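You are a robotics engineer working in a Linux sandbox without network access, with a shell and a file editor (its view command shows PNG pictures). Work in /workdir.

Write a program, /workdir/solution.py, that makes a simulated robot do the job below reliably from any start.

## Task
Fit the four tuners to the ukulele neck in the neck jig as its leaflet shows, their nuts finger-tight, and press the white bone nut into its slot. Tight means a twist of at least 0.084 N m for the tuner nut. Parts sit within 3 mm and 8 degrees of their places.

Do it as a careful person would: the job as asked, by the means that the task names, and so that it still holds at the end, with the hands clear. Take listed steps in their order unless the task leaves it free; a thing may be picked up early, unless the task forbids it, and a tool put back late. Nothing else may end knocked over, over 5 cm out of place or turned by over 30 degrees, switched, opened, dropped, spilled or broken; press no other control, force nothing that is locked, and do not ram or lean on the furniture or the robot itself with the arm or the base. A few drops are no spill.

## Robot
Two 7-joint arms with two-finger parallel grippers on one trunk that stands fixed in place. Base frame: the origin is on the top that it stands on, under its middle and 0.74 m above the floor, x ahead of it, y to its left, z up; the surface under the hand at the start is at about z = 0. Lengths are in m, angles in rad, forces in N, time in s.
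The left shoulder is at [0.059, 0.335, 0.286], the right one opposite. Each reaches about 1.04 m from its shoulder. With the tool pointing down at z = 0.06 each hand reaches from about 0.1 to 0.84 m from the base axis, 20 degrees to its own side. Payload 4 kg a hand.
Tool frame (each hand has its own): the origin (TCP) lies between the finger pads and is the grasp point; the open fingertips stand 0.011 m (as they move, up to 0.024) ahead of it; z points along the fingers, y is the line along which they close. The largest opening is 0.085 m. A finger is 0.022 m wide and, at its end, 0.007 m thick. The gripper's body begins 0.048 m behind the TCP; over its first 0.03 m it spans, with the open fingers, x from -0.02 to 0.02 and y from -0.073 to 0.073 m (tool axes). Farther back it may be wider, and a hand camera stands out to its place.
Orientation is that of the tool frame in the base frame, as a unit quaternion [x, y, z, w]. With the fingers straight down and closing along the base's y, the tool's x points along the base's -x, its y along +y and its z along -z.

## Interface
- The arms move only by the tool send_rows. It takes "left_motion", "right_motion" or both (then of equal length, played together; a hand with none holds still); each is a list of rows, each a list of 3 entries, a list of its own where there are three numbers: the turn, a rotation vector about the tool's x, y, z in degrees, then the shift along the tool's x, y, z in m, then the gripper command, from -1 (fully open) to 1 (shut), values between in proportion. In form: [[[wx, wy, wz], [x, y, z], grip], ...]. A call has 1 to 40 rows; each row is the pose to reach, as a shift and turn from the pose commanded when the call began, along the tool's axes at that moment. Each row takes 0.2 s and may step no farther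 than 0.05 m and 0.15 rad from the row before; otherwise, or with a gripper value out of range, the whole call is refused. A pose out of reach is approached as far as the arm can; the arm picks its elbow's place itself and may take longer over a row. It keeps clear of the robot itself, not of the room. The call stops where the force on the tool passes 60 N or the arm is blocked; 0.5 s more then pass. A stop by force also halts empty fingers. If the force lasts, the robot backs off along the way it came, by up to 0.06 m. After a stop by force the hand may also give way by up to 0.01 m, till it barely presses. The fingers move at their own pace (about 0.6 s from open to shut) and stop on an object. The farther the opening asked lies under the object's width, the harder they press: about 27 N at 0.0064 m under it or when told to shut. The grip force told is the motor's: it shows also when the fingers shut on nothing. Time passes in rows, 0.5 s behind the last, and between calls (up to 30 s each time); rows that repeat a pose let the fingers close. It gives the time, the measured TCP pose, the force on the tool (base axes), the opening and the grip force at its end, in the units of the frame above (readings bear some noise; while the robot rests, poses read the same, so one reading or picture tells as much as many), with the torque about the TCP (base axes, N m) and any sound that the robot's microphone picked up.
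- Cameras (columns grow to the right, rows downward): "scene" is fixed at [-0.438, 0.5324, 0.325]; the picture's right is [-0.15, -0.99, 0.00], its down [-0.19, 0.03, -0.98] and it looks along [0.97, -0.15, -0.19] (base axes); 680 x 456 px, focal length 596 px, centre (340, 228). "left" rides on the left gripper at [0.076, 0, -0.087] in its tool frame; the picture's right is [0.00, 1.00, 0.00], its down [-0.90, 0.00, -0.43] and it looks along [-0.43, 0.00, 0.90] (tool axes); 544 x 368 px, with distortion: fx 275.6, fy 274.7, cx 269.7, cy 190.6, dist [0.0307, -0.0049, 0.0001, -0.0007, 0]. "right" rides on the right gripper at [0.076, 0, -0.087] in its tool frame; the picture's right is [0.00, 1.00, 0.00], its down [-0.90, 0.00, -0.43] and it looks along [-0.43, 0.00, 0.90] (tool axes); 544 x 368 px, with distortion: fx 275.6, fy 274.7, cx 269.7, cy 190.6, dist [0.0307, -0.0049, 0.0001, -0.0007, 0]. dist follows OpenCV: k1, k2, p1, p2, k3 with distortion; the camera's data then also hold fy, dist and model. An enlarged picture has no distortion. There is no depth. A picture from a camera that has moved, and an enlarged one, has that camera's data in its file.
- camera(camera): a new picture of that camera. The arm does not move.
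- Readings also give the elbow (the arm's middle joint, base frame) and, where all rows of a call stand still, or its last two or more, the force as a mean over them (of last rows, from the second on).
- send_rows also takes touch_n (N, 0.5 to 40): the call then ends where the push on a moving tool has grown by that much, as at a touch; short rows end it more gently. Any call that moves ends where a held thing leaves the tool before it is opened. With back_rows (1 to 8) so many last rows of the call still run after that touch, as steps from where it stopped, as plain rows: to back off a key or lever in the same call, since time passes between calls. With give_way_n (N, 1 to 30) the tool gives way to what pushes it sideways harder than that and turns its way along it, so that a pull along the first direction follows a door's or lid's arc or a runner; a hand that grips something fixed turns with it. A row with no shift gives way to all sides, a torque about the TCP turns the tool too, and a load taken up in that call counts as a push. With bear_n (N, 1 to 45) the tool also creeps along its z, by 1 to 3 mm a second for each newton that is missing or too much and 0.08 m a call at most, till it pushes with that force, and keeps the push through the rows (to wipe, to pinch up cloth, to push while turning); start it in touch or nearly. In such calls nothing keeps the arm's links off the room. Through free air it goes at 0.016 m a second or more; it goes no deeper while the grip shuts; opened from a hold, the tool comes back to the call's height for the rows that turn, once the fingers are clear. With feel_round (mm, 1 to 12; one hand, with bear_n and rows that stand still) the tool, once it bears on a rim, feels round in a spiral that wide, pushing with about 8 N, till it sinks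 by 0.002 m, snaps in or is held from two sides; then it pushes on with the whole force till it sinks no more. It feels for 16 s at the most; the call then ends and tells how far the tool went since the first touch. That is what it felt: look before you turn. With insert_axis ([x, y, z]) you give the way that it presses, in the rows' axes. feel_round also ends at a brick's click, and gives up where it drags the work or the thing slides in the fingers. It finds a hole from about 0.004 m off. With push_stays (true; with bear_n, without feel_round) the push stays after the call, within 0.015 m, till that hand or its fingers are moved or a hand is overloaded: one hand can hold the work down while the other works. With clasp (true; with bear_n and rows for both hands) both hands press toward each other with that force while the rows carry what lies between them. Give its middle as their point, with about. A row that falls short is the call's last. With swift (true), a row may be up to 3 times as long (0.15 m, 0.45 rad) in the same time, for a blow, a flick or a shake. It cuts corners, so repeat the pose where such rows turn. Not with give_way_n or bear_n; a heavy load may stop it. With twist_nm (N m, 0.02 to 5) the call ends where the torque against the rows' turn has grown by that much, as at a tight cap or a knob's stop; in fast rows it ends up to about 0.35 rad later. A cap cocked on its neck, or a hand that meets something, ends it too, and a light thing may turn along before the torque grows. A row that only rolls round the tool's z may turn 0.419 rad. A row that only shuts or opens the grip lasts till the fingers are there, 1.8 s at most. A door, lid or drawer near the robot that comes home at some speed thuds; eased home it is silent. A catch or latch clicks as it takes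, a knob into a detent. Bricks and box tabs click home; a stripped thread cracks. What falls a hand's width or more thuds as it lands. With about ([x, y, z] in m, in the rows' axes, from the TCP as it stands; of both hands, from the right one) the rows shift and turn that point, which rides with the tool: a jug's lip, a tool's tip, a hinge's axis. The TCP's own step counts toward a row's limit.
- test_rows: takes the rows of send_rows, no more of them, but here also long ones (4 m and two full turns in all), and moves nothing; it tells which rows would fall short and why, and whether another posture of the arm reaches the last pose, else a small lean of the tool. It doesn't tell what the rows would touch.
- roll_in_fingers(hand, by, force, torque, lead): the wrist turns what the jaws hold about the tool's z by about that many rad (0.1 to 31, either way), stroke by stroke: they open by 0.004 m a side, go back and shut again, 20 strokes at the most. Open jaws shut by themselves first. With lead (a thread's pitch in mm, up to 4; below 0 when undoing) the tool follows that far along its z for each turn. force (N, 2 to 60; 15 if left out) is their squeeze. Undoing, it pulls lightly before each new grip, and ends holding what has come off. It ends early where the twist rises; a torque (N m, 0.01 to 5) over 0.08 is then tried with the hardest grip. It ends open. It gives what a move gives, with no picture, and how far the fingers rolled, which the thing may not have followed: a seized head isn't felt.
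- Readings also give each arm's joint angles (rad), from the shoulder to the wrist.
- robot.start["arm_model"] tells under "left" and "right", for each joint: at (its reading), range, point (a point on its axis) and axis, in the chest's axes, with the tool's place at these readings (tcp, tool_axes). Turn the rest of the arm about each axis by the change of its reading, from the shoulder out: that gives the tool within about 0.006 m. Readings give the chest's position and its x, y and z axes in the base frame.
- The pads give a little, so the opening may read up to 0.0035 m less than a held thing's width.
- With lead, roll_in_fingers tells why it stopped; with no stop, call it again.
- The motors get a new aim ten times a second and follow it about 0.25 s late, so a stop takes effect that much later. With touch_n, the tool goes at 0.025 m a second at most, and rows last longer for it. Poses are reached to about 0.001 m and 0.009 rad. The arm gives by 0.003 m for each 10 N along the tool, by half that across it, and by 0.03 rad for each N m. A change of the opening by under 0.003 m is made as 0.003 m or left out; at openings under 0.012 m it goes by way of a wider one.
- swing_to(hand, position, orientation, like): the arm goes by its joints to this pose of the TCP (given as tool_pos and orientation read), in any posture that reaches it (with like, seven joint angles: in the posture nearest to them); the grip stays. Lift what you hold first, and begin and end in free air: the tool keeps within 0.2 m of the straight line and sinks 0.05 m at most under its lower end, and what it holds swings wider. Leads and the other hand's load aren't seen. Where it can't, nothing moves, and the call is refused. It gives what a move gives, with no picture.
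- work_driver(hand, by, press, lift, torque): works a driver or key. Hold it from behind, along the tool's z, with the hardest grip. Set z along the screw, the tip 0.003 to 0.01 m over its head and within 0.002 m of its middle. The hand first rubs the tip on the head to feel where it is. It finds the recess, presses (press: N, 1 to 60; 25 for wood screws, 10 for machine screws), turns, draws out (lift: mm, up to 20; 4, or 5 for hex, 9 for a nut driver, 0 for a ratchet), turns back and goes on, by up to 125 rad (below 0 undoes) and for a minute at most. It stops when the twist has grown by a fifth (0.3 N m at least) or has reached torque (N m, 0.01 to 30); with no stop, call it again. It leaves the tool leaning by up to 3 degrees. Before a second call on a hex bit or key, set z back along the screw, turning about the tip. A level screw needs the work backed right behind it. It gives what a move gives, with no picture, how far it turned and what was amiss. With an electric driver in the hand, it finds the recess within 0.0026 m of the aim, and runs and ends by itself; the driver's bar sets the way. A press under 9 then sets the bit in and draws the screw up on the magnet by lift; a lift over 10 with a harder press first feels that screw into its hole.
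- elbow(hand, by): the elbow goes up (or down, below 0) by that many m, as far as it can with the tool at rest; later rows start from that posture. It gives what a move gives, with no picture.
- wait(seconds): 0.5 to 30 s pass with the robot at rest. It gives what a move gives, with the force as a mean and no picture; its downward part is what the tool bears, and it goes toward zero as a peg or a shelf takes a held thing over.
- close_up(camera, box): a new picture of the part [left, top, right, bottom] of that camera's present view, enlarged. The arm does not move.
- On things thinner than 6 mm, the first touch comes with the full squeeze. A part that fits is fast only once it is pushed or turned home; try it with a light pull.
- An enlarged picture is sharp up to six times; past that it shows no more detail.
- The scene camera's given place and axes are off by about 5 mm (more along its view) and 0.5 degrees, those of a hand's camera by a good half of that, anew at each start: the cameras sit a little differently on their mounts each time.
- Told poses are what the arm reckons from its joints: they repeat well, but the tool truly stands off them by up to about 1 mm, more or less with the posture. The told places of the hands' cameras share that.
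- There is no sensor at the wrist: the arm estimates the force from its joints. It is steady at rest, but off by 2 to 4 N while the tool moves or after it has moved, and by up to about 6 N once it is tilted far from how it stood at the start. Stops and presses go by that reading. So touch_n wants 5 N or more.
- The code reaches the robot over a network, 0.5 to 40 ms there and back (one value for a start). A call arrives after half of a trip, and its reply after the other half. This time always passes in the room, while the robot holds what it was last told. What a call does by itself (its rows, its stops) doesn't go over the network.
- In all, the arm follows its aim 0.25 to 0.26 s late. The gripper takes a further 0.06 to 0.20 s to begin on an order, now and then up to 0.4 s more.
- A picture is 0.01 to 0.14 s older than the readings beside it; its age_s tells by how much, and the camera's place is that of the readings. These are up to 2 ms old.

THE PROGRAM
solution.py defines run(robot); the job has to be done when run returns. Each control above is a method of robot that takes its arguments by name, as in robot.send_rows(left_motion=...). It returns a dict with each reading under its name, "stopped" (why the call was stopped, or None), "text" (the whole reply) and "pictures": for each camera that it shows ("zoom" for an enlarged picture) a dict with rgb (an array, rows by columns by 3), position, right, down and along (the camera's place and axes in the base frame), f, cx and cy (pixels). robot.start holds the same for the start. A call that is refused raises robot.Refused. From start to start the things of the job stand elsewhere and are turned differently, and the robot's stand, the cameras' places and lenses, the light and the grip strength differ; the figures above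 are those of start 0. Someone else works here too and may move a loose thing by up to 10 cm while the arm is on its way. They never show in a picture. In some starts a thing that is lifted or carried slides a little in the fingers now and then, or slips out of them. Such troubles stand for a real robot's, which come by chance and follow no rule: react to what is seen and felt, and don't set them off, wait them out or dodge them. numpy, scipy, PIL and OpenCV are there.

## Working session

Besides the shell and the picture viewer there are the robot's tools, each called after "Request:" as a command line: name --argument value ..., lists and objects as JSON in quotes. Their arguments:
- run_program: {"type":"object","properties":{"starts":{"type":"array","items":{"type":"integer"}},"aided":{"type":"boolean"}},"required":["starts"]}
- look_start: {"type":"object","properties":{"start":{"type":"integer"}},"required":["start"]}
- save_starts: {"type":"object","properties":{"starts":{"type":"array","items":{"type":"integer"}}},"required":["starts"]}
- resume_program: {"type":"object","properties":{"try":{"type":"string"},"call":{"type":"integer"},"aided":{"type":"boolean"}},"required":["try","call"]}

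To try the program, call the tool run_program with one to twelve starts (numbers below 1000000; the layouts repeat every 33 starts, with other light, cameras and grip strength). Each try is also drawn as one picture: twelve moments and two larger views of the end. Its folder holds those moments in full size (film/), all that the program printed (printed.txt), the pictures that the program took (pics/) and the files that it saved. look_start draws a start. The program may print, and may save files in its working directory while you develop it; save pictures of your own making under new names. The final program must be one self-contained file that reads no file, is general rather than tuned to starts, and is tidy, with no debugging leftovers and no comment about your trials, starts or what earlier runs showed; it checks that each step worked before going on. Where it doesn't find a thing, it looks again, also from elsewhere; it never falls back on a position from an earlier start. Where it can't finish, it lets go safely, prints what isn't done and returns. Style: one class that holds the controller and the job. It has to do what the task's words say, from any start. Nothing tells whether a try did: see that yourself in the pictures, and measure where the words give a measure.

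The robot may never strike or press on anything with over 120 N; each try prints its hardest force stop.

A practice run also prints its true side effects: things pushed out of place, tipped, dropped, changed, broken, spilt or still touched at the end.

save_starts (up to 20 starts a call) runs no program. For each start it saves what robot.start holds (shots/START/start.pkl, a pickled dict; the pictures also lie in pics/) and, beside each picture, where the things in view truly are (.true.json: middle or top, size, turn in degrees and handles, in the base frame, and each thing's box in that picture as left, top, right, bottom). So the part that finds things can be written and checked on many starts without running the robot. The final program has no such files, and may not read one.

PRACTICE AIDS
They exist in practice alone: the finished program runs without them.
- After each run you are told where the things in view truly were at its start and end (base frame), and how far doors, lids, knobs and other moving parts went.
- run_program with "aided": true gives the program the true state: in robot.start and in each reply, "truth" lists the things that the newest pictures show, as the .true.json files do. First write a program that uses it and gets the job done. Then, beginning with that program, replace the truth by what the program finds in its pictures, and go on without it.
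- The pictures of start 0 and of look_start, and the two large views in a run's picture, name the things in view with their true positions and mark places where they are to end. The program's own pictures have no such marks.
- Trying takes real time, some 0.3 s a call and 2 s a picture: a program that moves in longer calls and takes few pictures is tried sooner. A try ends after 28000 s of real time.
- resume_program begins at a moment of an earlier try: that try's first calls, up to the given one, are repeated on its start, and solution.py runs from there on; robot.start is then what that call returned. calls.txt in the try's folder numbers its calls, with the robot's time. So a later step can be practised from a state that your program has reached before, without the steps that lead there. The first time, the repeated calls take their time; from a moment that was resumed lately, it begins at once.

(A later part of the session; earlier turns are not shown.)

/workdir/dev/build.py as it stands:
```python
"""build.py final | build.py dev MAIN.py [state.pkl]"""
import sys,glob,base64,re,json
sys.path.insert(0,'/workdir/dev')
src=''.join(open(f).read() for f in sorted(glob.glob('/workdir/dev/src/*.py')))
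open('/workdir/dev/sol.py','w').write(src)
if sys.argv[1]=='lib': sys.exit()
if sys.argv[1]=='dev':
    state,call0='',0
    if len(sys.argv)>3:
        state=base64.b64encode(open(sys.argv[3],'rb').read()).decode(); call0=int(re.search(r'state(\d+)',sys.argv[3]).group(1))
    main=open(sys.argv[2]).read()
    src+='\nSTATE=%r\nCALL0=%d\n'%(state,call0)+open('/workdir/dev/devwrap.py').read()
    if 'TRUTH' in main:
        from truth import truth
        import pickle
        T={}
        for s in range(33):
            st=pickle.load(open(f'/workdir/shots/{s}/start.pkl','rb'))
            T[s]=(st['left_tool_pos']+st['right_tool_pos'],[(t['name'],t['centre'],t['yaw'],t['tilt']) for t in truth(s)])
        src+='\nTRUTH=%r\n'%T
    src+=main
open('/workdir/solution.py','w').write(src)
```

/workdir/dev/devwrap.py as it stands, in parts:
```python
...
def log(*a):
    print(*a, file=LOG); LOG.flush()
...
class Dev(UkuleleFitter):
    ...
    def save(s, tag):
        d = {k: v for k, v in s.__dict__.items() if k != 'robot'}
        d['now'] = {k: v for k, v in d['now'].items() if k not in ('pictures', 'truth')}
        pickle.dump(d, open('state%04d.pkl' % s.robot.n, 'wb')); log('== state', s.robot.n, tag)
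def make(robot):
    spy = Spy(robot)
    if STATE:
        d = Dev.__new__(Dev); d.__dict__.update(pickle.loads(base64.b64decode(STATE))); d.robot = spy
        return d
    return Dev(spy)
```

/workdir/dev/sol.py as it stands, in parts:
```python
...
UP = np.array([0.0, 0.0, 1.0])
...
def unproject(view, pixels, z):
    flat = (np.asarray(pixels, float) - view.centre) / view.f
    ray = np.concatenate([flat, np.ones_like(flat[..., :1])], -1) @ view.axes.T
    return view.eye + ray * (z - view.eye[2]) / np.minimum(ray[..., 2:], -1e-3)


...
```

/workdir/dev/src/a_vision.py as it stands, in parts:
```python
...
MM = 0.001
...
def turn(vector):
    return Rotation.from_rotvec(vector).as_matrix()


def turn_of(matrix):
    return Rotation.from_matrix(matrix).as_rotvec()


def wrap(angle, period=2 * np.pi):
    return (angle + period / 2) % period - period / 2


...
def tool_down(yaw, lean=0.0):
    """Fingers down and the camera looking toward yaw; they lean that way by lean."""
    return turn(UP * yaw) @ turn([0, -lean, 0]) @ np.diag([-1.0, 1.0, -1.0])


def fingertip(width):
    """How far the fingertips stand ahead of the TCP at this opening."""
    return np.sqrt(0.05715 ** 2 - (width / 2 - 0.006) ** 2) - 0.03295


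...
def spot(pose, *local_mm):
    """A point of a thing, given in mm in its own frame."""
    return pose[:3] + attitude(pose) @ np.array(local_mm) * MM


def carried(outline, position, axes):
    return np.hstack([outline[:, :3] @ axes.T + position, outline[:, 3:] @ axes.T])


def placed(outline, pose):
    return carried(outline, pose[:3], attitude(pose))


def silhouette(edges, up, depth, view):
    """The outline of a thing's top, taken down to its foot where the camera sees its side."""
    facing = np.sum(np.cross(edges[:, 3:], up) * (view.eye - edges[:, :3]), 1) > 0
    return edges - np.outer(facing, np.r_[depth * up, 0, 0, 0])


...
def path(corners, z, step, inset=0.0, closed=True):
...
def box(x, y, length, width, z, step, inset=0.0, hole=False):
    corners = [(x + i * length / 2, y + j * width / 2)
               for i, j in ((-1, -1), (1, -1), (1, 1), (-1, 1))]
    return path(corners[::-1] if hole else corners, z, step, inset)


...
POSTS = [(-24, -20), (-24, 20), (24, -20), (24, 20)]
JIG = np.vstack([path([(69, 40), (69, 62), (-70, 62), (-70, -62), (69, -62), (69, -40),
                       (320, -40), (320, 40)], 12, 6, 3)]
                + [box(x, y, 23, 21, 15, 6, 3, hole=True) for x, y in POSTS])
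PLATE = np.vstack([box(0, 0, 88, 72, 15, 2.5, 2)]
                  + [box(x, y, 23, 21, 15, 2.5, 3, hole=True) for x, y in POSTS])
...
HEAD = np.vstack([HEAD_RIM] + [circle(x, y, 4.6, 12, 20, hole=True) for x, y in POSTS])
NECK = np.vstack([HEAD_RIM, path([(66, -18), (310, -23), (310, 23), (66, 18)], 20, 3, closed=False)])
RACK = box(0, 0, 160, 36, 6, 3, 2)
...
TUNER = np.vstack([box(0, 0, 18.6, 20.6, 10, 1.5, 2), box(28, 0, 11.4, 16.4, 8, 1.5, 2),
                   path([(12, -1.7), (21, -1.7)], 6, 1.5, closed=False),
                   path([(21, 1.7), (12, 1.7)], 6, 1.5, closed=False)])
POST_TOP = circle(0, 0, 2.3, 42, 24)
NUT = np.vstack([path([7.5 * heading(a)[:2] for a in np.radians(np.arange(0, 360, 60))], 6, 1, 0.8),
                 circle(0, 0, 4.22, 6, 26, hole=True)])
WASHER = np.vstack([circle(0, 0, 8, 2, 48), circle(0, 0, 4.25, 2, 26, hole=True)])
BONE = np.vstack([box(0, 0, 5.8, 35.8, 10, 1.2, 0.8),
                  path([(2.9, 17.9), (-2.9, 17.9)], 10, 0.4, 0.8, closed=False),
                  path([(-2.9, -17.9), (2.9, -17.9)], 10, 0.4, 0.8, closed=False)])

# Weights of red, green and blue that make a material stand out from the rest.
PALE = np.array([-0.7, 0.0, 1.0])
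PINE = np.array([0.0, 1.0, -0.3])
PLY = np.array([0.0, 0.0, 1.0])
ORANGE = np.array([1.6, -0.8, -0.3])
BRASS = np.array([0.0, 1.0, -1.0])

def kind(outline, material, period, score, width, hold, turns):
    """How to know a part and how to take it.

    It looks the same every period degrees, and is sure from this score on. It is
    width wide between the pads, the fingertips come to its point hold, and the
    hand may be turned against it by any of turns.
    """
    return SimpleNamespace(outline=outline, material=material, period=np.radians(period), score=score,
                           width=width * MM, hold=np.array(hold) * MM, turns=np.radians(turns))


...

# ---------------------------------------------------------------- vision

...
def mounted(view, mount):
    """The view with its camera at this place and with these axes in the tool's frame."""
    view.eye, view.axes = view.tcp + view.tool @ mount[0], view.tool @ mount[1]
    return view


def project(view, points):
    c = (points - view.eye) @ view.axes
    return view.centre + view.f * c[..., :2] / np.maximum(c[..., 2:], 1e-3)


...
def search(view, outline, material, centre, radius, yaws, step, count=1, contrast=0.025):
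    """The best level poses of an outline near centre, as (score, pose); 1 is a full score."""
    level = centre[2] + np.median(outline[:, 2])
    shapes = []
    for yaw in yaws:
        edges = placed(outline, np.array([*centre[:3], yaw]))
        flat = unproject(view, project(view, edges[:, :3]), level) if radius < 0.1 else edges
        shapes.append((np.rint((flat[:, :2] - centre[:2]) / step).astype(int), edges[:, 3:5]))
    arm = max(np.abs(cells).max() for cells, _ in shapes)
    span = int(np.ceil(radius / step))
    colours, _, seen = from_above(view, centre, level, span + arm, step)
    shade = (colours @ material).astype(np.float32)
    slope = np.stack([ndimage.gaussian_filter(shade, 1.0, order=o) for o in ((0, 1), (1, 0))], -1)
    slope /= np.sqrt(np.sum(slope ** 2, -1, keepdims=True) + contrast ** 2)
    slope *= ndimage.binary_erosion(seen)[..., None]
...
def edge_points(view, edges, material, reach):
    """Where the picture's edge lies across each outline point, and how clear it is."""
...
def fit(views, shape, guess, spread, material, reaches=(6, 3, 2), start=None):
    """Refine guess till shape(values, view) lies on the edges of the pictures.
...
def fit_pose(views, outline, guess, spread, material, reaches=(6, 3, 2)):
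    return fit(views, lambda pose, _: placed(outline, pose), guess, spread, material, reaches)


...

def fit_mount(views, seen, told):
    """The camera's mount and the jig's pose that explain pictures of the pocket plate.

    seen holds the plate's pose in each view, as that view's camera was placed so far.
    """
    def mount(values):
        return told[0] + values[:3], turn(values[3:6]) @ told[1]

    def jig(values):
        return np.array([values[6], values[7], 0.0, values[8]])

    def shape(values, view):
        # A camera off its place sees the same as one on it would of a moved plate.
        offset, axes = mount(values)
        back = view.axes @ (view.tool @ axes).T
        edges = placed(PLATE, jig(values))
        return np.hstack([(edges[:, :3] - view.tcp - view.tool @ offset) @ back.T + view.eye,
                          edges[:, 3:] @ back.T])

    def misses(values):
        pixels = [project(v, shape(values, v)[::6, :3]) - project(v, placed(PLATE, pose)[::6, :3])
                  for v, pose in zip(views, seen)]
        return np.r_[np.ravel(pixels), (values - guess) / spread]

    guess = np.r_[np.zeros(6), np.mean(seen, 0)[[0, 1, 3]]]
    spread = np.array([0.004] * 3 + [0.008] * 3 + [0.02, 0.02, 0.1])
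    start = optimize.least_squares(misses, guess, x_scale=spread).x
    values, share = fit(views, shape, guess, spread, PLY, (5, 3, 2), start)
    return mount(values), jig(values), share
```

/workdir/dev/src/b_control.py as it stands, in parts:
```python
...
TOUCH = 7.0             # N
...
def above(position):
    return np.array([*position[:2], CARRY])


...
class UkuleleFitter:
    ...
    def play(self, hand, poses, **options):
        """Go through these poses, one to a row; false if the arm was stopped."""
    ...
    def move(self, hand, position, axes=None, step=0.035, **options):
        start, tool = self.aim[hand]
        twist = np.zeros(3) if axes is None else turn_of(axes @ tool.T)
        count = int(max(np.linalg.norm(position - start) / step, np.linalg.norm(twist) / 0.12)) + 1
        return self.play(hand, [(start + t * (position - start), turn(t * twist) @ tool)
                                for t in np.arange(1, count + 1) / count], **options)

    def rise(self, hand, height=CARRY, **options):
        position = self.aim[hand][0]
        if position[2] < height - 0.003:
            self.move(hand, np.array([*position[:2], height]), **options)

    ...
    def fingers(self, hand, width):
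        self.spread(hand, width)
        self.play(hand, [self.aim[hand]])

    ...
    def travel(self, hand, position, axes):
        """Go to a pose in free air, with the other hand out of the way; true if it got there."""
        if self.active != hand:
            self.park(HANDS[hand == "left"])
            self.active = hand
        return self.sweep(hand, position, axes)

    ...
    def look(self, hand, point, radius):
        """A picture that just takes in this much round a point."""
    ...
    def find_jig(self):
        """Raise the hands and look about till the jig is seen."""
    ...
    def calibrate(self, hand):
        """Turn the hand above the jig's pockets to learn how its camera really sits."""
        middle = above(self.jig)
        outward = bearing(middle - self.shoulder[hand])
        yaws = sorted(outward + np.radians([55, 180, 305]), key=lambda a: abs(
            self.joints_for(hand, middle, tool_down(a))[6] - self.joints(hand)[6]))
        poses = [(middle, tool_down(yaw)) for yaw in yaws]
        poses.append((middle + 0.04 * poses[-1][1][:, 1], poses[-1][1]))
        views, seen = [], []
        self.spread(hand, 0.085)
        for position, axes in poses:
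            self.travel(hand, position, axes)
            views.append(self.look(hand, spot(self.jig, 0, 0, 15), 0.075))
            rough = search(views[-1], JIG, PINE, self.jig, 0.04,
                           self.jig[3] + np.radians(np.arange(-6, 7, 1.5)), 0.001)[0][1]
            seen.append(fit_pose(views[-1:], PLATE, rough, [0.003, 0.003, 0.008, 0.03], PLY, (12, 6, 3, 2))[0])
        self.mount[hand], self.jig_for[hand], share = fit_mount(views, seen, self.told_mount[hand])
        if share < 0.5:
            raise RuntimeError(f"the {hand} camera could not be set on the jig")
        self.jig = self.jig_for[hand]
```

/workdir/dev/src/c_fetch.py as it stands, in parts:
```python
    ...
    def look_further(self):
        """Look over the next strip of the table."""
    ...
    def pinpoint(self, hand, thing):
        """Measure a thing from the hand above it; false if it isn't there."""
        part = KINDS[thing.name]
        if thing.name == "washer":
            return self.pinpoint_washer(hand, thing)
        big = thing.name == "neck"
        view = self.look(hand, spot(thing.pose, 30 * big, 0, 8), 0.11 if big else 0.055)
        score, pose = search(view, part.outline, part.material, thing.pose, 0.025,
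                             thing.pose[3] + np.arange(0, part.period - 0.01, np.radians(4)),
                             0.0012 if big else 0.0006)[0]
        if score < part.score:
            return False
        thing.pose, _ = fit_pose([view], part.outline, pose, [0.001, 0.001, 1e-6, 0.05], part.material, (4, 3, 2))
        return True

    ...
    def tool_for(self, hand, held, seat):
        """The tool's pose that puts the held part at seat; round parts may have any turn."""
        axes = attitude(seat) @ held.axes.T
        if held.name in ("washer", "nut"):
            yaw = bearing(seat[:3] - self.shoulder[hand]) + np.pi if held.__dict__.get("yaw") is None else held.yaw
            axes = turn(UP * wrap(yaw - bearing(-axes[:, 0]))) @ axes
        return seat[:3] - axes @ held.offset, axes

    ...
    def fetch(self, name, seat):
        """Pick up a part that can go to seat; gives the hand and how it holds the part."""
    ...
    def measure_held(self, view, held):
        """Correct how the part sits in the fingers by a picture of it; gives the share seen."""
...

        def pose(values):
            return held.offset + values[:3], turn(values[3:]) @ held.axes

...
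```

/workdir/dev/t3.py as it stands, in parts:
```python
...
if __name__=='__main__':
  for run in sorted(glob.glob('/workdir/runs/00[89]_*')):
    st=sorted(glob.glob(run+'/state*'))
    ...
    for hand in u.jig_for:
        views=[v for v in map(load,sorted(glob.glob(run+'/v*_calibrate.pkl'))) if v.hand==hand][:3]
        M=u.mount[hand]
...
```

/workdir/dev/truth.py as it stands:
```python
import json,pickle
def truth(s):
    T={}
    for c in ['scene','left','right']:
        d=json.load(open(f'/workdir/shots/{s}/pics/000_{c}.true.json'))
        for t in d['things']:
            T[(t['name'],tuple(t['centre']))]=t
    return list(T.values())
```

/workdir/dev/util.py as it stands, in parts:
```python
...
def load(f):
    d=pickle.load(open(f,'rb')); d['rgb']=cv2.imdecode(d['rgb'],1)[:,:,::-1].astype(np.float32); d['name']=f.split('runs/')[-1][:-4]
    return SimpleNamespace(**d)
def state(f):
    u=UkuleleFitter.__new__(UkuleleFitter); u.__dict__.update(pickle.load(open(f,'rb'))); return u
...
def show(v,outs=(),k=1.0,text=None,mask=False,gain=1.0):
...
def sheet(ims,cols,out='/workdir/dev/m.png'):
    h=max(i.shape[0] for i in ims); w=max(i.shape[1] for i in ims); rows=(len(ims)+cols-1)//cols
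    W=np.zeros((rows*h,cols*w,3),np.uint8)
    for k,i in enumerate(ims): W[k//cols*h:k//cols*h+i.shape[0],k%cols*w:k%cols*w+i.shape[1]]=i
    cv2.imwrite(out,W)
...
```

View /workdir/dev/m.png

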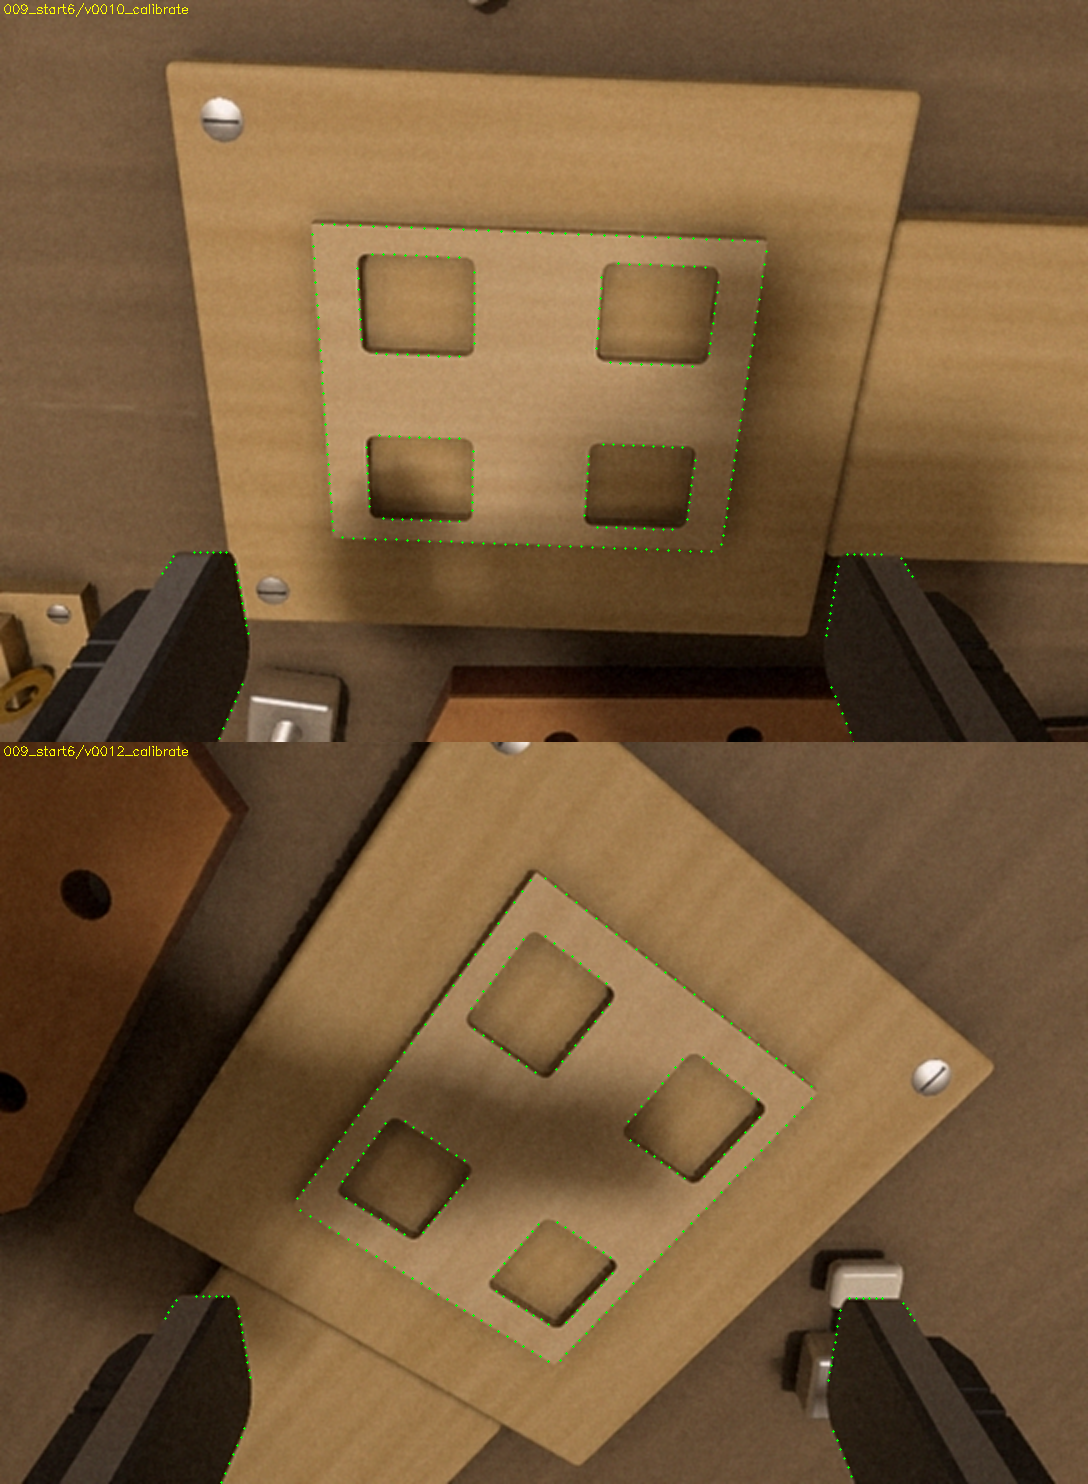

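```bash
cd /workdir/dev; python3 - <<'EOF'
import re
s=open('src/a_vision.py').read()
old=s[s.index('def fit_mount('):]
new='''def fit_mount(views, seen, told):
    """The camera's mount and the jig's pose that explain pictures of the plate and the open fingers.

    seen holds the plate's pose in each view, as that view's camera was placed so far.
    The arm may stand a little off its told pose in each of them.
    """
    def mount(values):
        return told[0] + values[:3], turn(values[3:6]) @ told[1]

    def shape(values, view):
        # A camera off its place sees the same as one on it would of a moved scene.
        offset, axes = mount(values)
        back = view.axes @ (view.tool @ axes).T
        off = values[10:].reshape(-1, 3)[[v is view for v in views]][0]
        edges = np.vstack([placed(PLATE, values[6:10] + np.r_[off, 0]), carried(FINGERS, view.tcp, view.tool)])
        return np.hstack([(edges[:, :3] - view.tcp - view.tool @ offset) @ back.T + view.eye,
                          edges[:, 3:] @ back.T])

    def misses(values):
        pixels = [project(v, shape(values, v)[:len(PLATE):6, :3]) - project(v, placed(PLATE, pose)[::6, :3])
                  for v, pose in zip(views, seen)]
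        return np.r_[np.ravel(pixels), (values - guess) / spread]

    guess = np.r_[np.zeros(6), np.mean(seen, 0) * [1, 1, 0, 1], np.zeros(3 * len(views))]
    spread = np.r_[[0.004] * 3, [0.008] * 3, 0.02, 0.02, 0.0007, 0.1, [0.0004] * 3 * len(views)]
    start = optimize.least_squares(misses, guess, x_scale=spread).x
    values, share = fit(views, shape, guess, spread, PLY, (10, 6, 3, 2), start)
    return mount(values), values[6:10], share
'''
s=s.replace(old,new)
s=s.replace('''
# Weights of red, green and blue''','''# The edges of the open fingers that their camera sees against the table, in the tool's frame.
FINGER = np.vstack([path([(9.7, 47.7), (9.7, 43.2)], 10.5, 0.6, closed=False),
                    path([(7.7, 42.2), (-4.7, 42.2)], 10.5, 0.8, closed=False),
                    [[-0.0097, 0.0422, z * MM, 0, 0, -1] for z in range(-10, 6)]]) * [1, 1, 1, -1, -1, -1]
FINGERS = np.vstack([FINGER, FINGER * [1, -1, 1, -1, 1, -1]])

# Weights of red, green and blue''')
open('src/a_vision.py','w').write(s)
s=open('src/b_control.py').read()
s=s.replace('''        poses = [(middle, tool_down(yaw)) for yaw in yaws]
        poses.append((middle + 0.04 * poses[-1][1][:, 1], poses[-1][1]))
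''','').replace('''        for position, axes in poses:
            self.travel(hand, position, axes)
            views.append''','''        for yaw in yaws:
            self.travel(hand, middle, tool_down(yaw))
            views.append''')
open('src/b_control.py','w').write(s)
EOF
cat > t4.py <<'EOF'
from util import *
print(fingertip(0.0852))
ims=[]
for run in sorted(glob.glob('/workdir/runs/00[89]_*')):
    st=sorted(glob.glob(run+'/state*'))
    if not st: continue
    u=state(st[-1])
    for hand in u.jig_for:
        views=[v for v in map(load,sorted(glob.glob(run+'/v*_calibrate.pkl'))) if v.hand==hand][:3]
        j=u.jig_for[hand]; seen=[]
        for v in views:
            mounted(v,u.told_mount[hand])
            rough = search(v, JIG, PINE, j, 0.04, j[3] + np.radians(np.arange(-6, 7, 1.5)), 0.001)[0][1]
            seen.append(fit_pose([v], PLATE, rough, [0.003, 0.003, 0.008, 0.03], PLY, (12, 6, 3, 2))[0])
        t=time.time(); M,J,share=fit_mount(views,seen,u.told_mount[hand]); t=time.time()-t
        T=u.told_mount[hand]; out=[]
        for v in views:
            mounted(v,M); E=carried(FINGERS,v.tcp,v.tool); at,o,c=edge_points(v,E,PLY,3); m=np.sum((project(v,E[:,:3])-at)*o,1)
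            p=fit_pose([v],PLATE,J,[0.003,0.003,0.003,0.03],PLY)[0]
            out.append('%d %.2f %s'%(c.sum(),np.sqrt(np.sum(c*m*m)/max(c.sum(),1)),np.round((p-J)*1000,1)))
        print(run[-11:],hand[0],np.round((M[0]-T[0])*1000,1),np.round(turn_of(M[1]@T[1].T)*1000,1),'z %.1f yaw %.1f'%(J[2]*1000,wrap(J[3],np.pi/4)*1000),'sh %.2f %.1fs'%(share,t),*out)
        pickle.dump((M,J),open(run+'/mount_%s.pkl'%hand,'wb'))
EOF
python3 t4.py
```

```text
0.010942624665198596
/008_start1 l [-1.3 -0.4 -1.1] [ 0.1 -7.3  1.7] z 0.3 yaw 0.8 sh 0.96 0.1s 41 1.26 [-0.6 -0.9 -0.1 -0.1] 44 0.31 [ 1.1  0.  -0.   0.2] 47 0.28 [-0.4  0.9  0.4 -0.1]
/008_start1 r [ 5.7 -1.7 -4.2] [-1.5 -1.4 -5.5] z 0.1 yaw 0.2 sh 0.97 0.1s 29 1.15 [-0.6 -0.6 -0.2 -0.5] 45 0.18 [-0.2  0.7  0.4 -0.1] 43 0.35 [ 0.8 -0.1 -0.   0.5]
008_start10 l [ 1.9  2.9 -1.3] [-2.1 -1.  -2.2] z 0.7 yaw 3.8 sh 0.99 0.1s 17 0.50 [0.  0.  0.1 1.4] 23 0.40 [ 0.1 -0.3  0.4 -0.8] 23 0.32 [-0.1  0.2 -0.3 -0.6]
008_start14 l [0.1 0.7 0.3] [-1.3  4.8 -4.1] z -0.4 yaw -1.1 sh 0.99 0.1s 41 0.20 [ 0.6 -0.3  0.1  0.4] 47 0.26 [ 0.1  0.7 -0.2 -0.4] 47 0.20 [-0.8 -0.4 -0.1 -0.1]
008_start14 r [ 1.6 -0.  -2.5] [-1.2  5.   2.5] z -0.0 yaw -0.8 sh 1.00 0.1s 46 0.16 [ 0.4 -0.1  0.1  0. ] 46 0.13 [-0.3 -0.4  0.   0. ] 46 0.33 [-0.2  0.5 -0.3 -0.1]
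008_start23 l [-1.5 -1.2  2.1] [ 0.8 -4.1  1.1] z 0.6 yaw 3.2 sh 0.99 0.1s 42 1.76 [ 0.1 -0.   0.2 -0.3] 42 1.77 [ 0.  -0.  -0.1  0.3] 41 1.82 [-0.2  0.1  0.   0. ]
008_start24 l [ 1.8 -3.3 -2.4] [-0.9 -3.1 -2.2] z -0.2 yaw 0.5 sh 0.99 0.1s 46 1.24 [ 0.2 -0.1 -0.  -0. ] 46 1.33 [-0.2 -0.2 -0.1 -0.1] 44 1.36 [0.1 0.3 0.1 0.2]
008_start24 r [ 3.3  1.9 -6.7] [ 2.3 -3.  -3.1] z 0.3 yaw 1.8 sh 0.99 0.1s 37 0.79 [ 0.  -0.  -0.  -0.5] 44 0.15 [-0.   0.1  0.1  0.3] 44 0.14 [ 0.  -0.   0.   0.1]
008_start28 l [-0.8  0.3  0.3] [ 7.1 -1.  -0.9] z 0.0 yaw -3.6 sh 0.99 0.1s 45 0.15 [0.9 0.2 0.2 0. ] 44 0.51 [-0.4 -1.   0.1 -0.4] 47 0.18 [-0.5  0.8 -0.2  0.5]
008_start28 r [ 1.2  1.4 -0.7] [-1.4 -0.1  5.5] z 0.2 yaw -0.7 sh 0.96 0.1s 40 0.64 [-0.4 -0.2 -0.  -0.4] 47 0.24 [ 0.8 -0.1  0.3 -0.2] 31 1.36 [-0.4  0.4 -0.1  0.7]
/008_start5 l [ 2.5 -0.7 -0.6] [-3.6 -0.4 -4.4] z 0.6 yaw 2.2 sh 0.93 0.1s 38 0.54 [-0.5 -0.8 -0.2 -0.6] 39 0.38 [1.3 0.1 0.3 0.4] 28 0.60 [-0.8  0.7  0.1  0.1]
/008_start5 r [ 1.2 -0.1 -4.4] [-4.4 -3.5 -0.2] z 0.5 yaw 2.4 sh 0.97 0.1s 45 0.09 [-0.  -0.8 -0.2 -0.4] 30 0.82 [-0.8  0.5 -0.   0.2] 35 0.87 [0.9 0.2 0.4 0.1]
/008_start9 l [-3.2  1.7 -1.1] [ 0.1  1.9 -6.6] z 0.4 yaw 1.5 sh 0.98 0.1s 44 1.40 [ 0.3 -0.3  0.4 -0.1] 46 1.06 [ 0.1  0.6 -0.1  0.2] 46 0.98 [-0.3 -0.3 -0.2 -0.2]
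/008_start9 r [-2.4  2.8  2.1] [ 1.  -1.9  0.3] z 0.6 yaw -0.6 sh 0.95 0.1s 37 1.52 [ 0.   0.   0.2 -0.5] 49 0.57 [ 0.1  0.  -0.1  0.3] 40 0.97 [-0.1 -0.1  0.   0.3]
/009_start0 l [ 0.2 -1.  -2.7] [-3.9 -1.3 13.9] z 0.2 yaw -13.7 sh 0.95 0.1s 24 0.56 [-0.2  0.8  0.1  0.2] 39 0.39 [ 0.3 -0.3  0.  -0.8] 23 0.59 [-0.1 -0.4 -0.1  0.5]
009_start28 l [-0.7  0.4  0.3] [ 8.2 -1.5 -0.2] z -0.1 yaw -4.1 sh 0.99 0.1s 47 0.57 [ 0.9  0.2 -0.1  0. ] 47 0.21 [-0.5 -1.   0.2 -0.4] 45 0.19 [-0.4  0.8 -0.1  0.6]
/009_start6 l [ 6.8  1.1 -6.3] [ 8.6 -2.3  2.8] z 0.2 yaw 8.5 sh 0.98 0.1s 34 1.26 [-0.7  0.1 -0.1  1.3] 40 0.54 [ 0.1 -0.5 -0.  -0.7] 44 0.18 [ 0.6  0.4  0.4 -0.4]
```

```bash
cd /workdir/dev; cat > t5.py <<'EOF'
from util import *
ims=[]
for run,hand in (('008_start23','left'),('008_start24','left'),('008_start9','left'),('009_start6','left'),('008_start1','left'),('008_start28','left')):
    run='/workdir/runs/'+run
    M,J=pickle.load(open(run+'/mount_%s.pkl'%hand,'rb'))
    v=[v for v in map(load,sorted(glob.glob(run+'/v*_calibrate.pkl'))) if v.hand==hand][0]
    mounted(v,M); E=carried(FINGERS,v.tcp,v.tool)
    im=show(v,[E],k=3.5,gain=1.5); p=project(v,E[:,:3])*3.5
    for q in (p[:len(FINGER)],p[len(FINGER):]):
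        c=q.mean(0).astype(int); ims.append(im[c[1]-170:c[1]+170,max(0,c[0]-170):c[0]+170])
sheet(ims,6)
EOF
python3 t5.py
```

```text
(no output)
```

View /workdir/dev/m.png

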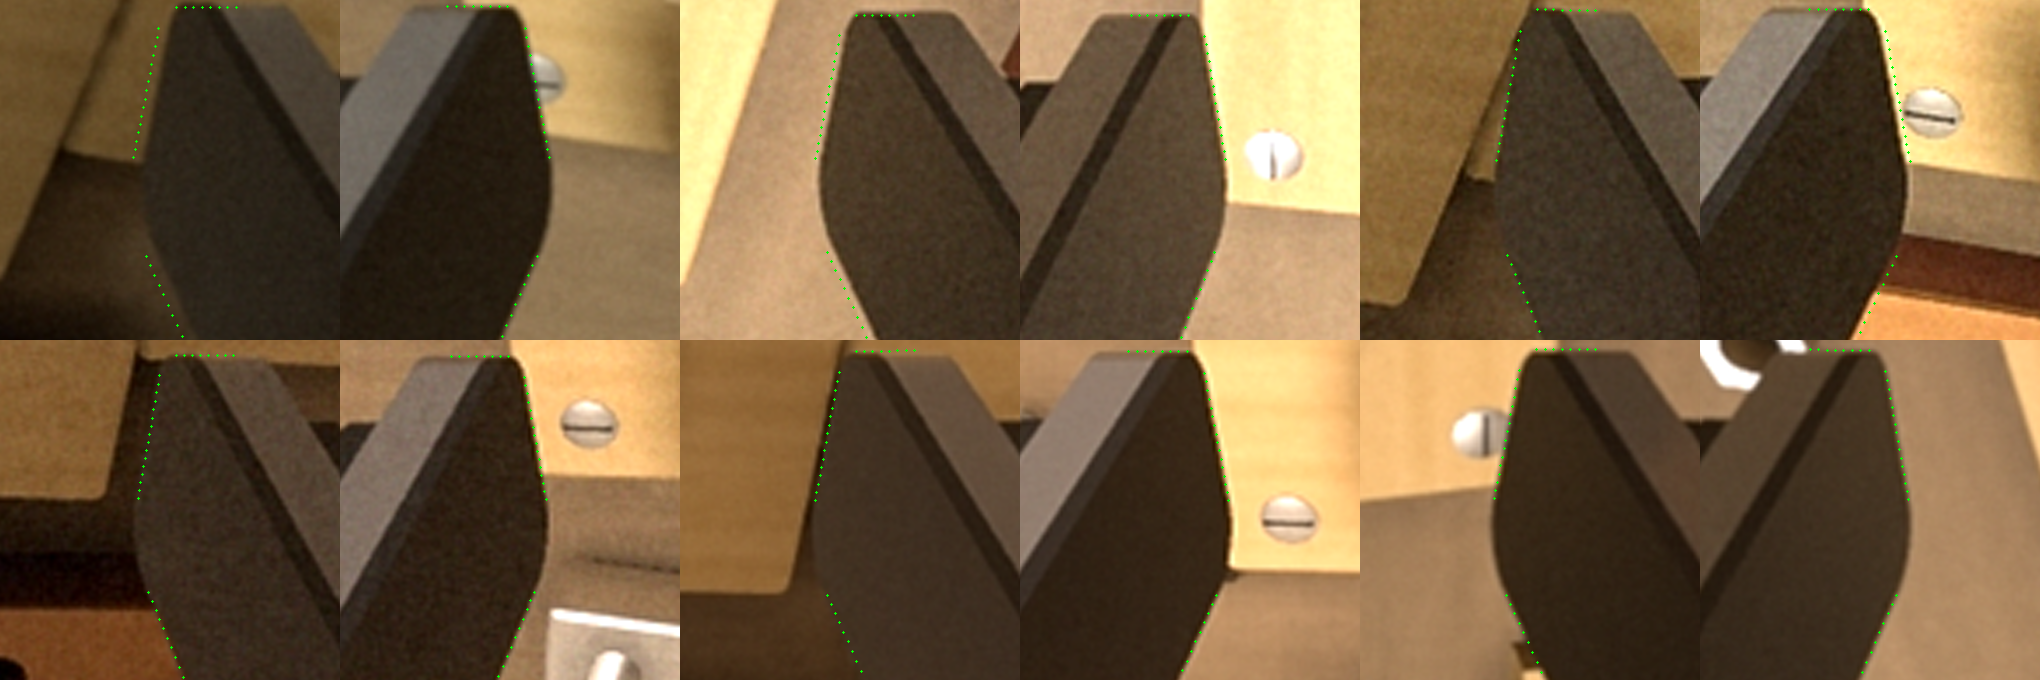

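```bash
cd /workdir/dev; python3 - <<'EOF'
import pickle,numpy as np
from truth import truth
for s in range(33):
    T=truth(s); n=[t for t in T if 'neck' in t['name']]
    print(s,[(np.round(t['centre'],3).tolist(),round(t['yaw'])) for t in n],end=' | ')
EOF
cat > t6.py <<'EOF'
from util import *
# jig base outline constants from calibration views
R=[]
for run in sorted(glob.glob('/workdir/runs/00[89]_*')):
    for f in glob.glob(run+'/mount_*.pkl'):
        hand=f.split('_')[-1][:-4]; M,J=pickle.load(open(f,'rb'))
        for v in [v for v in map(load,sorted(glob.glob(run+'/v*_calibrate.pkl'))) if v.hand==hand][:3]:
            mounted(v,M); p=fit_pose([v],PLATE,J,[0.003,0.003,0.003,0.03,0.01,0.01][:4],PLY)[0]
            row=[]
            for a,b in (((69,43),(69,59)),((66,62),(-66,62)),((-70,59),(-70,-59)),((-66,-62),(66,-62)),((69,-59),(69,-43)),((73,-40),(110,-40)),((110,40),(73,40))):
                E=placed(path([a,b],12,2,closed=False),p); n=np.cross(E[0,3:],UP)
                if n@(v.eye-E[0,:3])>0: row.append(np.nan); continue
                at,o,c=edge_points(v,E,PINE,6); w=unproject(v,at,E[0,2]); d=(w-E[:,:3])@n
                row.append(np.median(d[c>0.7])*1000 if (c>0.7).sum()>4 else np.nan)
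            R.append(row)
R=np.array(R); print(); print(np.nanmedian(R,0),np.nanstd(R,0),(~np.isnan(R)).sum(0))
EOF
python3 t6.py
```

```text
0 [([0.828, 0.492, 0.011], -130)] | 1 [([0.445, 0.112, 0.011], -90)] | 2 [([0.454, 0.264, 0.011], -87)] | 3 [([0.734, 0.398, 0.011], -134)] | 4 [([0.438, 0.196, 0.011], -88)] | 5 [([0.316, 0.214, 0.011], -89)] | 6 [([0.43, 0.148, 0.011], -86)] | 7 [([0.421, 0.172, 0.011], -91)] | 8 [([0.828, 0.493, 0.011], -128)] | 9 [([0.439, 0.188, 0.011], -89)] | 10 [([0.833, 0.487, 0.011], -132)] | 11 [([0.453, 0.292, 0.011], -88)] | 12 [([0.395, 0.2, 0.011], -80)] | 13 [([0.737, 0.394, 0.011], -136)] | 14 [([0.356, 0.265, 0.011], -86)] | 15 [([0.466, 0.239, 0.011], -90)] | 16 [([0.461, 0.124, 0.011], -93)] | 17 [([0.44, 0.198, 0.011], -87)] | 18 [([0.435, 0.196, 0.011], -89)] | 19 [([0.413, 0.244, 0.011], -90)] | 20 [([0.774, 0.43, 0.011], -135)] | 21 [([0.441, 0.122, 0.011], -89)] | 22 [([0.461, 0.309, 0.011], -92)] | 23 [([0.431, 0.314, 0.011], -87)] | 24 [([0.468, 0.328, 0.011], -93)] | 25 [([0.383, 0.196, 0.011], -88)] | 26 [([0.444, 0.179, 0.011], -86)] | 27 [([0.45, 0.197, 0.011], -90)] | 28 [([0.436, 0.234, 0.011], -88)] | 29 [([0.396, 0.196, 0.011], -85)] | 30 [([0.44, 0.295, 0.011], -89)] | 31 [([0.4, 0.241, 0.011], -89)] | 32 [([0.449, 0.168, 0.011], -89)] | 
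[-0.1933  0.9271 -0.8292  1.3911 -0.186  -1.0194 -0.9593] [0.4595 0.1932 0.4792 0.501  0.2879 0.5317 0.1451] [42 34 46 50 24 15 29]
```

```bash
cd /workdir/dev; python3 - <<'EOF'
s=open('src/a_vision.py').read()
s=s.replace('''JIG = np.vstack([path([(69, 40), (69, 62), (-70, 62), (-70, -62), (69, -62), (69, -40),
                       (320, -40), (320, 40)], 12, 6, 3)]
                + [box(x, y, 23, 21, 15, 6, 3, hole=True) for x, y in POSTS])''','''JIG_CORNERS = [(69, 39), (69, 63), (-69, 63), (-69, -63), (69, -63), (69, -39), (320, -39), (320, 39)]
JIG = np.vstack([path(JIG_CORNERS, 12, 6, 3)] + [box(x, y, 23, 21, 15, 6, 3, hole=True) for x, y in POSTS])
JIG_RIM = np.vstack([path([(69, 50), (69, 63), (0, 63)], 12, 1, 1.5, closed=False),
                     path([(0, -63), (69, -63), (69, -50)], 12, 1, 1.5, closed=False)])''')
s=s.replace('''NECK = np.vstack(''','''HEAD_NEAR = HEAD[HEAD[:, 0] > 0.008]
NECK = np.vstack(''',1)
s=s.replace('''POST_TOP = ''','''HOUSING = np.vstack([path([(x, -3.5 * x / 9.3 + y), (x, 3.5 * x / 9.3 + y)], 10, 0.5, 1.5, closed=False)
                     for x in (-9.3, 9.3) for y in (-7.5, 7.5)])
POST_TOP = ''',1)
old=s[s.index('# The edges of the open fingers'):s.index('# Weights of red')]
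s=s.replace(old,'\n')
old=s[s.index('def kind('):s.index('# ---------------------------------------------------------------- vision')]
s=s.replace(old,'''def kind(outline, material, period, score, width, hold, turns, in_hand, play):
    """How to know a part and how to take it.

    It looks the same every period degrees, and is sure from this score on. It is
    width wide between the pads, the fingertips come to its point hold, and the
    hand may be turned against it by any of turns. The camera then sees in_hand of
    it, and it may sit off by play: mm along the tool's axes, then mrad about them.
    """
    return SimpleNamespace(outline=outline, material=material, period=np.radians(period), score=score,
                           width=width * MM, hold=np.array(hold) * MM, turns=np.radians(turns),
                           in_hand=in_hand, play=np.array(play) * MM + 1e-6)


KINDS = {
    "tuner": kind(TUNER, PALE, 360, 0.62, 22, (0, 0, 4), (0, 180), HOUSING, (2, 0, 0, 0, 0, 0)),
    "neck": kind(HEAD, ORANGE, 360, 0.62, 36, (95, 0, 4), (0,), HEAD_NEAR, (2, 0.2, 0.2, 2, 20, 20)),
    "washer": kind(WASHER, BRASS, 10, 0.45, 16, (0, 0, 0), range(0, 360, 15), WASHER, (2, 0.1, 0.3, 5, 30, 0)),
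    "nut": kind(NUT, PALE, 60, 0.8, 13, (0, 0, 1), range(0, 360, 60), NUT, (2, 0.1, 0, 0, 0, 0)),
    "bone nut": kind(BONE, PALE, 180, 0.84, 6, (0, 0, 5), (90, 270), BONE, (2, 0, 0, 0, 0, 0))}


''')
old=s[s.index('def fit_mount('):]
new='''def finger_edges(width):
    """The edges of the fingertips that their camera sees against the jig, in the tool's frame."""
    inner, tip = width / 2 / MM, fingertip(width) / MM - 0.4
    right = np.vstack([path([(9.7, inner + 1), (9.7, inner + 5.5)], tip, 0.4, closed=False),
                       path([(-4.7, inner), (7.7, inner)], tip, 0.6, closed=False)])
    return np.vstack([right, right * [1, -1, 1, -1, 1, -1]])


def fit_mount(views, seen, told):
    """The camera's mount and the jig's pose that explain pictures of the plate and the fingers.

    seen holds the plate's pose in each view, as that view's camera was placed so far.
    The arm may stand a little off its told pose in each of them.
    """
    def mount(values):
        return told[0] + values[:3], turn(values[3:6]) @ told[1]

    def shape(values, view):
        offset, axes = mount(values)
        eye, off = view.tcp + view.tool @ offset, values[11:].reshape(-1, 3)[[v is view for v in views]][0]
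        plate = placed(PLATE, values[6:10] + np.r_[off, 0]) - np.r_[eye, 0, 0, 0]
        # Halfway along their rays the fingers' edges look the same and aren't hidden by the fingers.
        fingers = (carried(finger_edges(values[10]), view.tcp, view.tool) - np.r_[eye, 0, 0, 0]) / 2
        # A camera off its place sees the same as one on it would of a moved scene.
        return carried(np.vstack([plate, fingers]), view.eye, view.axes @ (view.tool @ axes).T)

    def misses(values):
        pixels = [project(v, shape(values, v)[:len(PLATE):6, :3]) - project(v, placed(PLATE, pose)[::6, :3])
                  for v, pose in zip(views, seen)]
        return np.r_[np.ravel(pixels), (values - guess) / spread]

    guess = np.r_[np.zeros(6), np.mean(seen, 0) * [1, 1, 0, 1], views[0].width, np.zeros(3 * len(views))]
    spread = np.r_[[0.004] * 3, [0.008] * 3, 0.02, 0.02, 0.0007, 0.1, 0.001, [0.0004] * 3 * len(views)]
    start = optimize.least_squares(misses, guess, x_scale=spread).x
    values, share = fit(views, shape, guess, spread, PLY, (10, 6, 3, 2), start)
    return mount(values), values[6:10], share
'''
s=s.replace(old,new)
open('src/a_vision.py','w').write(s)

s=open('src/b_control.py').read()
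s=s.replace("self.spread(hand, 0.085)\n        for yaw","self.fingers(hand, 0.03)\n        for yaw")
open('src/b_control.py','w').write(s)

s=open('src/c_fetch.py').read()
s=s.replace('''        score, pose = search(view, part.outline, part.material, thing.pose, 0.025,''','''        outline = HEAD_NEAR if big else part.outline
        score, pose = search(view, outline, part.material, thing.pose, 0.025,''')
s=s.replace("fit_pose([view], part.outline, pose, [0.001, 0.001, 1e-6, 0.05]","fit_pose([view], outline, pose, [0.001, 0.001, 1e-6, 0.05]")
old=s[s.index('        def pose(values):\n            return held.offset'):]
s=s.replace(old,'''        grip = held.offset + held.axes @ part.hold

        def pose(values):
            return grip + values[:3] + turn(values[3:]) @ (held.offset - grip), turn(values[3:]) @ held.axes

        def shape(values, v):
            offset, axes = pose(values)
            edges = carried(part.in_hand, v.tcp + v.tool @ offset, v.tool @ axes)
            return silhouette(edges, v.tool @ axes[:, 2], 2 * MM, v) if held.name == "washer" else edges

        values, share = fit([view], shape, np.zeros(6), part.play, part.material, (16, 8, 4, 2))
        held.offset, held.axes = pose(values)
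        log("held", held.name, round(share, 2), values * 1000)
        return share
''')
open('src/c_fetch.py','w').write(s)
EOF
cat > src/d_job.py <<'EOF'

    # ------------------------------------------------------------ the job

    def seat(self, x, y, z, turned=0.0, hand=None):
        jig = self.jig_for.get(hand, self.jig)
        return np.r_[spot(jig, x, y, z), jig[3] + turned]

    def bear(self, hand, force, rows=4, **options):
        self.play(hand, [self.aim[hand]] * rows, bear_n=force, **options)

    def fit_tuner(self, x, y):
        turned = np.copysign(np.pi / 2, y)
        hand, held = self.fetch("tuner", self.seat(x, y, 12, turned))
        position, axes = self.tool_for(hand, held, self.seat(x, y, 12, turned, hand))
        self.travel(hand, above(position), axes)
        self.move(hand, position + 0.016 * UP, axes, step=0.02)
        view = self.look(hand, spot(self.jig, x, y, 32), 0.048)
        share = self.measure_held(view, held)
        jig, seen = fit_pose([view], PLATE, self.jig_for[hand], [0.001, 0.001, 5e-4, 0.01], PLY)
        seat = np.r_[spot(jig, x, y, 12), jig[3] + turned]
        position, axes = self.tool_for(hand, held, seat)
        log("plate", seen, jig - self.jig_for[hand], "goal", position)
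        self.move(hand, position + 0.007 * UP, axes)
        self.move(hand, position - 0.003 * UP, step=0.002, touch_n=TOUCH)
        log("short", self.pose(hand)[0] - position)
        if self.pose(hand)[0][2] > position[2] + 0.0015:
            self.bear(hand, 10)
            log("borne", self.pose(hand)[0] - position)
        if self.pose(hand)[0][2] > position[2] + 0.0015:
            self.bear(hand, 8, feel_round=2)
            log("felt", self.pose(hand)[0] - position)
        self.fingers(hand, 0.028)
        self.rise(hand)
        self.fitted.append(SimpleNamespace(name="tuner", pose=seat))
        self.look(hand, spot(self.jig, x, y, 32), 0.06)

    def fit_neck(self):
        hand, held = self.fetch("neck", self.seat(0, 0, 22))
        position, axes = self.tool_for(hand, held, self.seat(0, 0, 22, 0, hand))
        self.rise(hand, 0.1)
        self.move(hand, np.r_[position[:2], 0.1], axes, step=0.02)
        self.move(hand, position + 0.038 * UP, step=0.01)
        view = self.look(hand, spot(self.jig, 40, 0, 60), 0.04)
        self.measure_held(view, held)
        jig, seen = fit_pose([view], JIG_RIM, self.jig_for[hand], [0.001, 0.001, 5e-4, 0.004], PINE)
        position, axes = self.tool_for(hand, held, jig + [0, 0, 0.022, 0])
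        log("rim", seen, jig - self.jig_for[hand], "goal", position)
        self.move(hand, position + 0.036 * UP, axes)
        self.look(hand, spot(self.jig, 40, 0, 60), 0.04)
        self.move(hand, position + 0.024 * UP, step=0.002, touch_n=5)
        log("short", self.pose(hand)[0] - position)
        self.look(hand, spot(self.jig, 40, 0, 50), 0.04)
        self.move(hand, position - 0.002 * UP, step=0.002, touch_n=5)
        log("short", self.pose(hand)[0] - position)
        self.look(hand, spot(self.jig, 40, 0, 34), 0.04)
        self.fingers(hand, 0.05)
        self.rise(hand)
        self.look(hand, spot(self.jig, 40, 0, 34), 0.05)
        self.fitted.append(SimpleNamespace(name="neck", pose=jig + [0, 0, 0.022, 0]))
EOF
cat > m2.py <<'EOF'
def run(robot):
    d = make(robot)
    d.find_jig(); d.calibrate('left'); log('jig', d.jig)
    for _ in range(3): d.look_further()
    d.save('surveyed')
    for x, y in POSTS:
        d.fit_tuner(x, y); d.save('tuner')
    d.fit_neck(); d.save('neck')
EOF
python3 - <<'EOF'
from util import *
old=np.vstack([path([(9.7, 47.7), (9.7, 43.2)], 10.5, 0.6, closed=False),path([(7.7, 42.2), (-4.7, 42.2)], 10.5, 0.8, closed=False)]) * [1, 1, 1, -1, -1, -1]
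print(old[[0,-1]]); print(finger_edges(0.0844)[[0,12]]); print(HOUSING[[0,13,14,-1]])
EOF
python3 build.py dev m2.py
```

```text
[[ 0.0097  0.0477  0.0105 -0.      1.     -0.    ]
 [-0.0047  0.0422  0.0105  1.     -0.     -0.    ]]
[[ 0.0097  0.0432  0.0109  0.      1.      0.    ]
 [-0.0041  0.0422  0.0109  1.      0.      0.    ]]
[[-0.0093 -0.0055  0.01    0.     -1.      0.    ]
 [-0.0093 -0.0095  0.01    0.     -1.      0.    ]
 [-0.0093  0.0095  0.01    0.     -1.      0.    ]
 [ 0.0093  0.0095  0.01    0.      1.      0.    ]]
```

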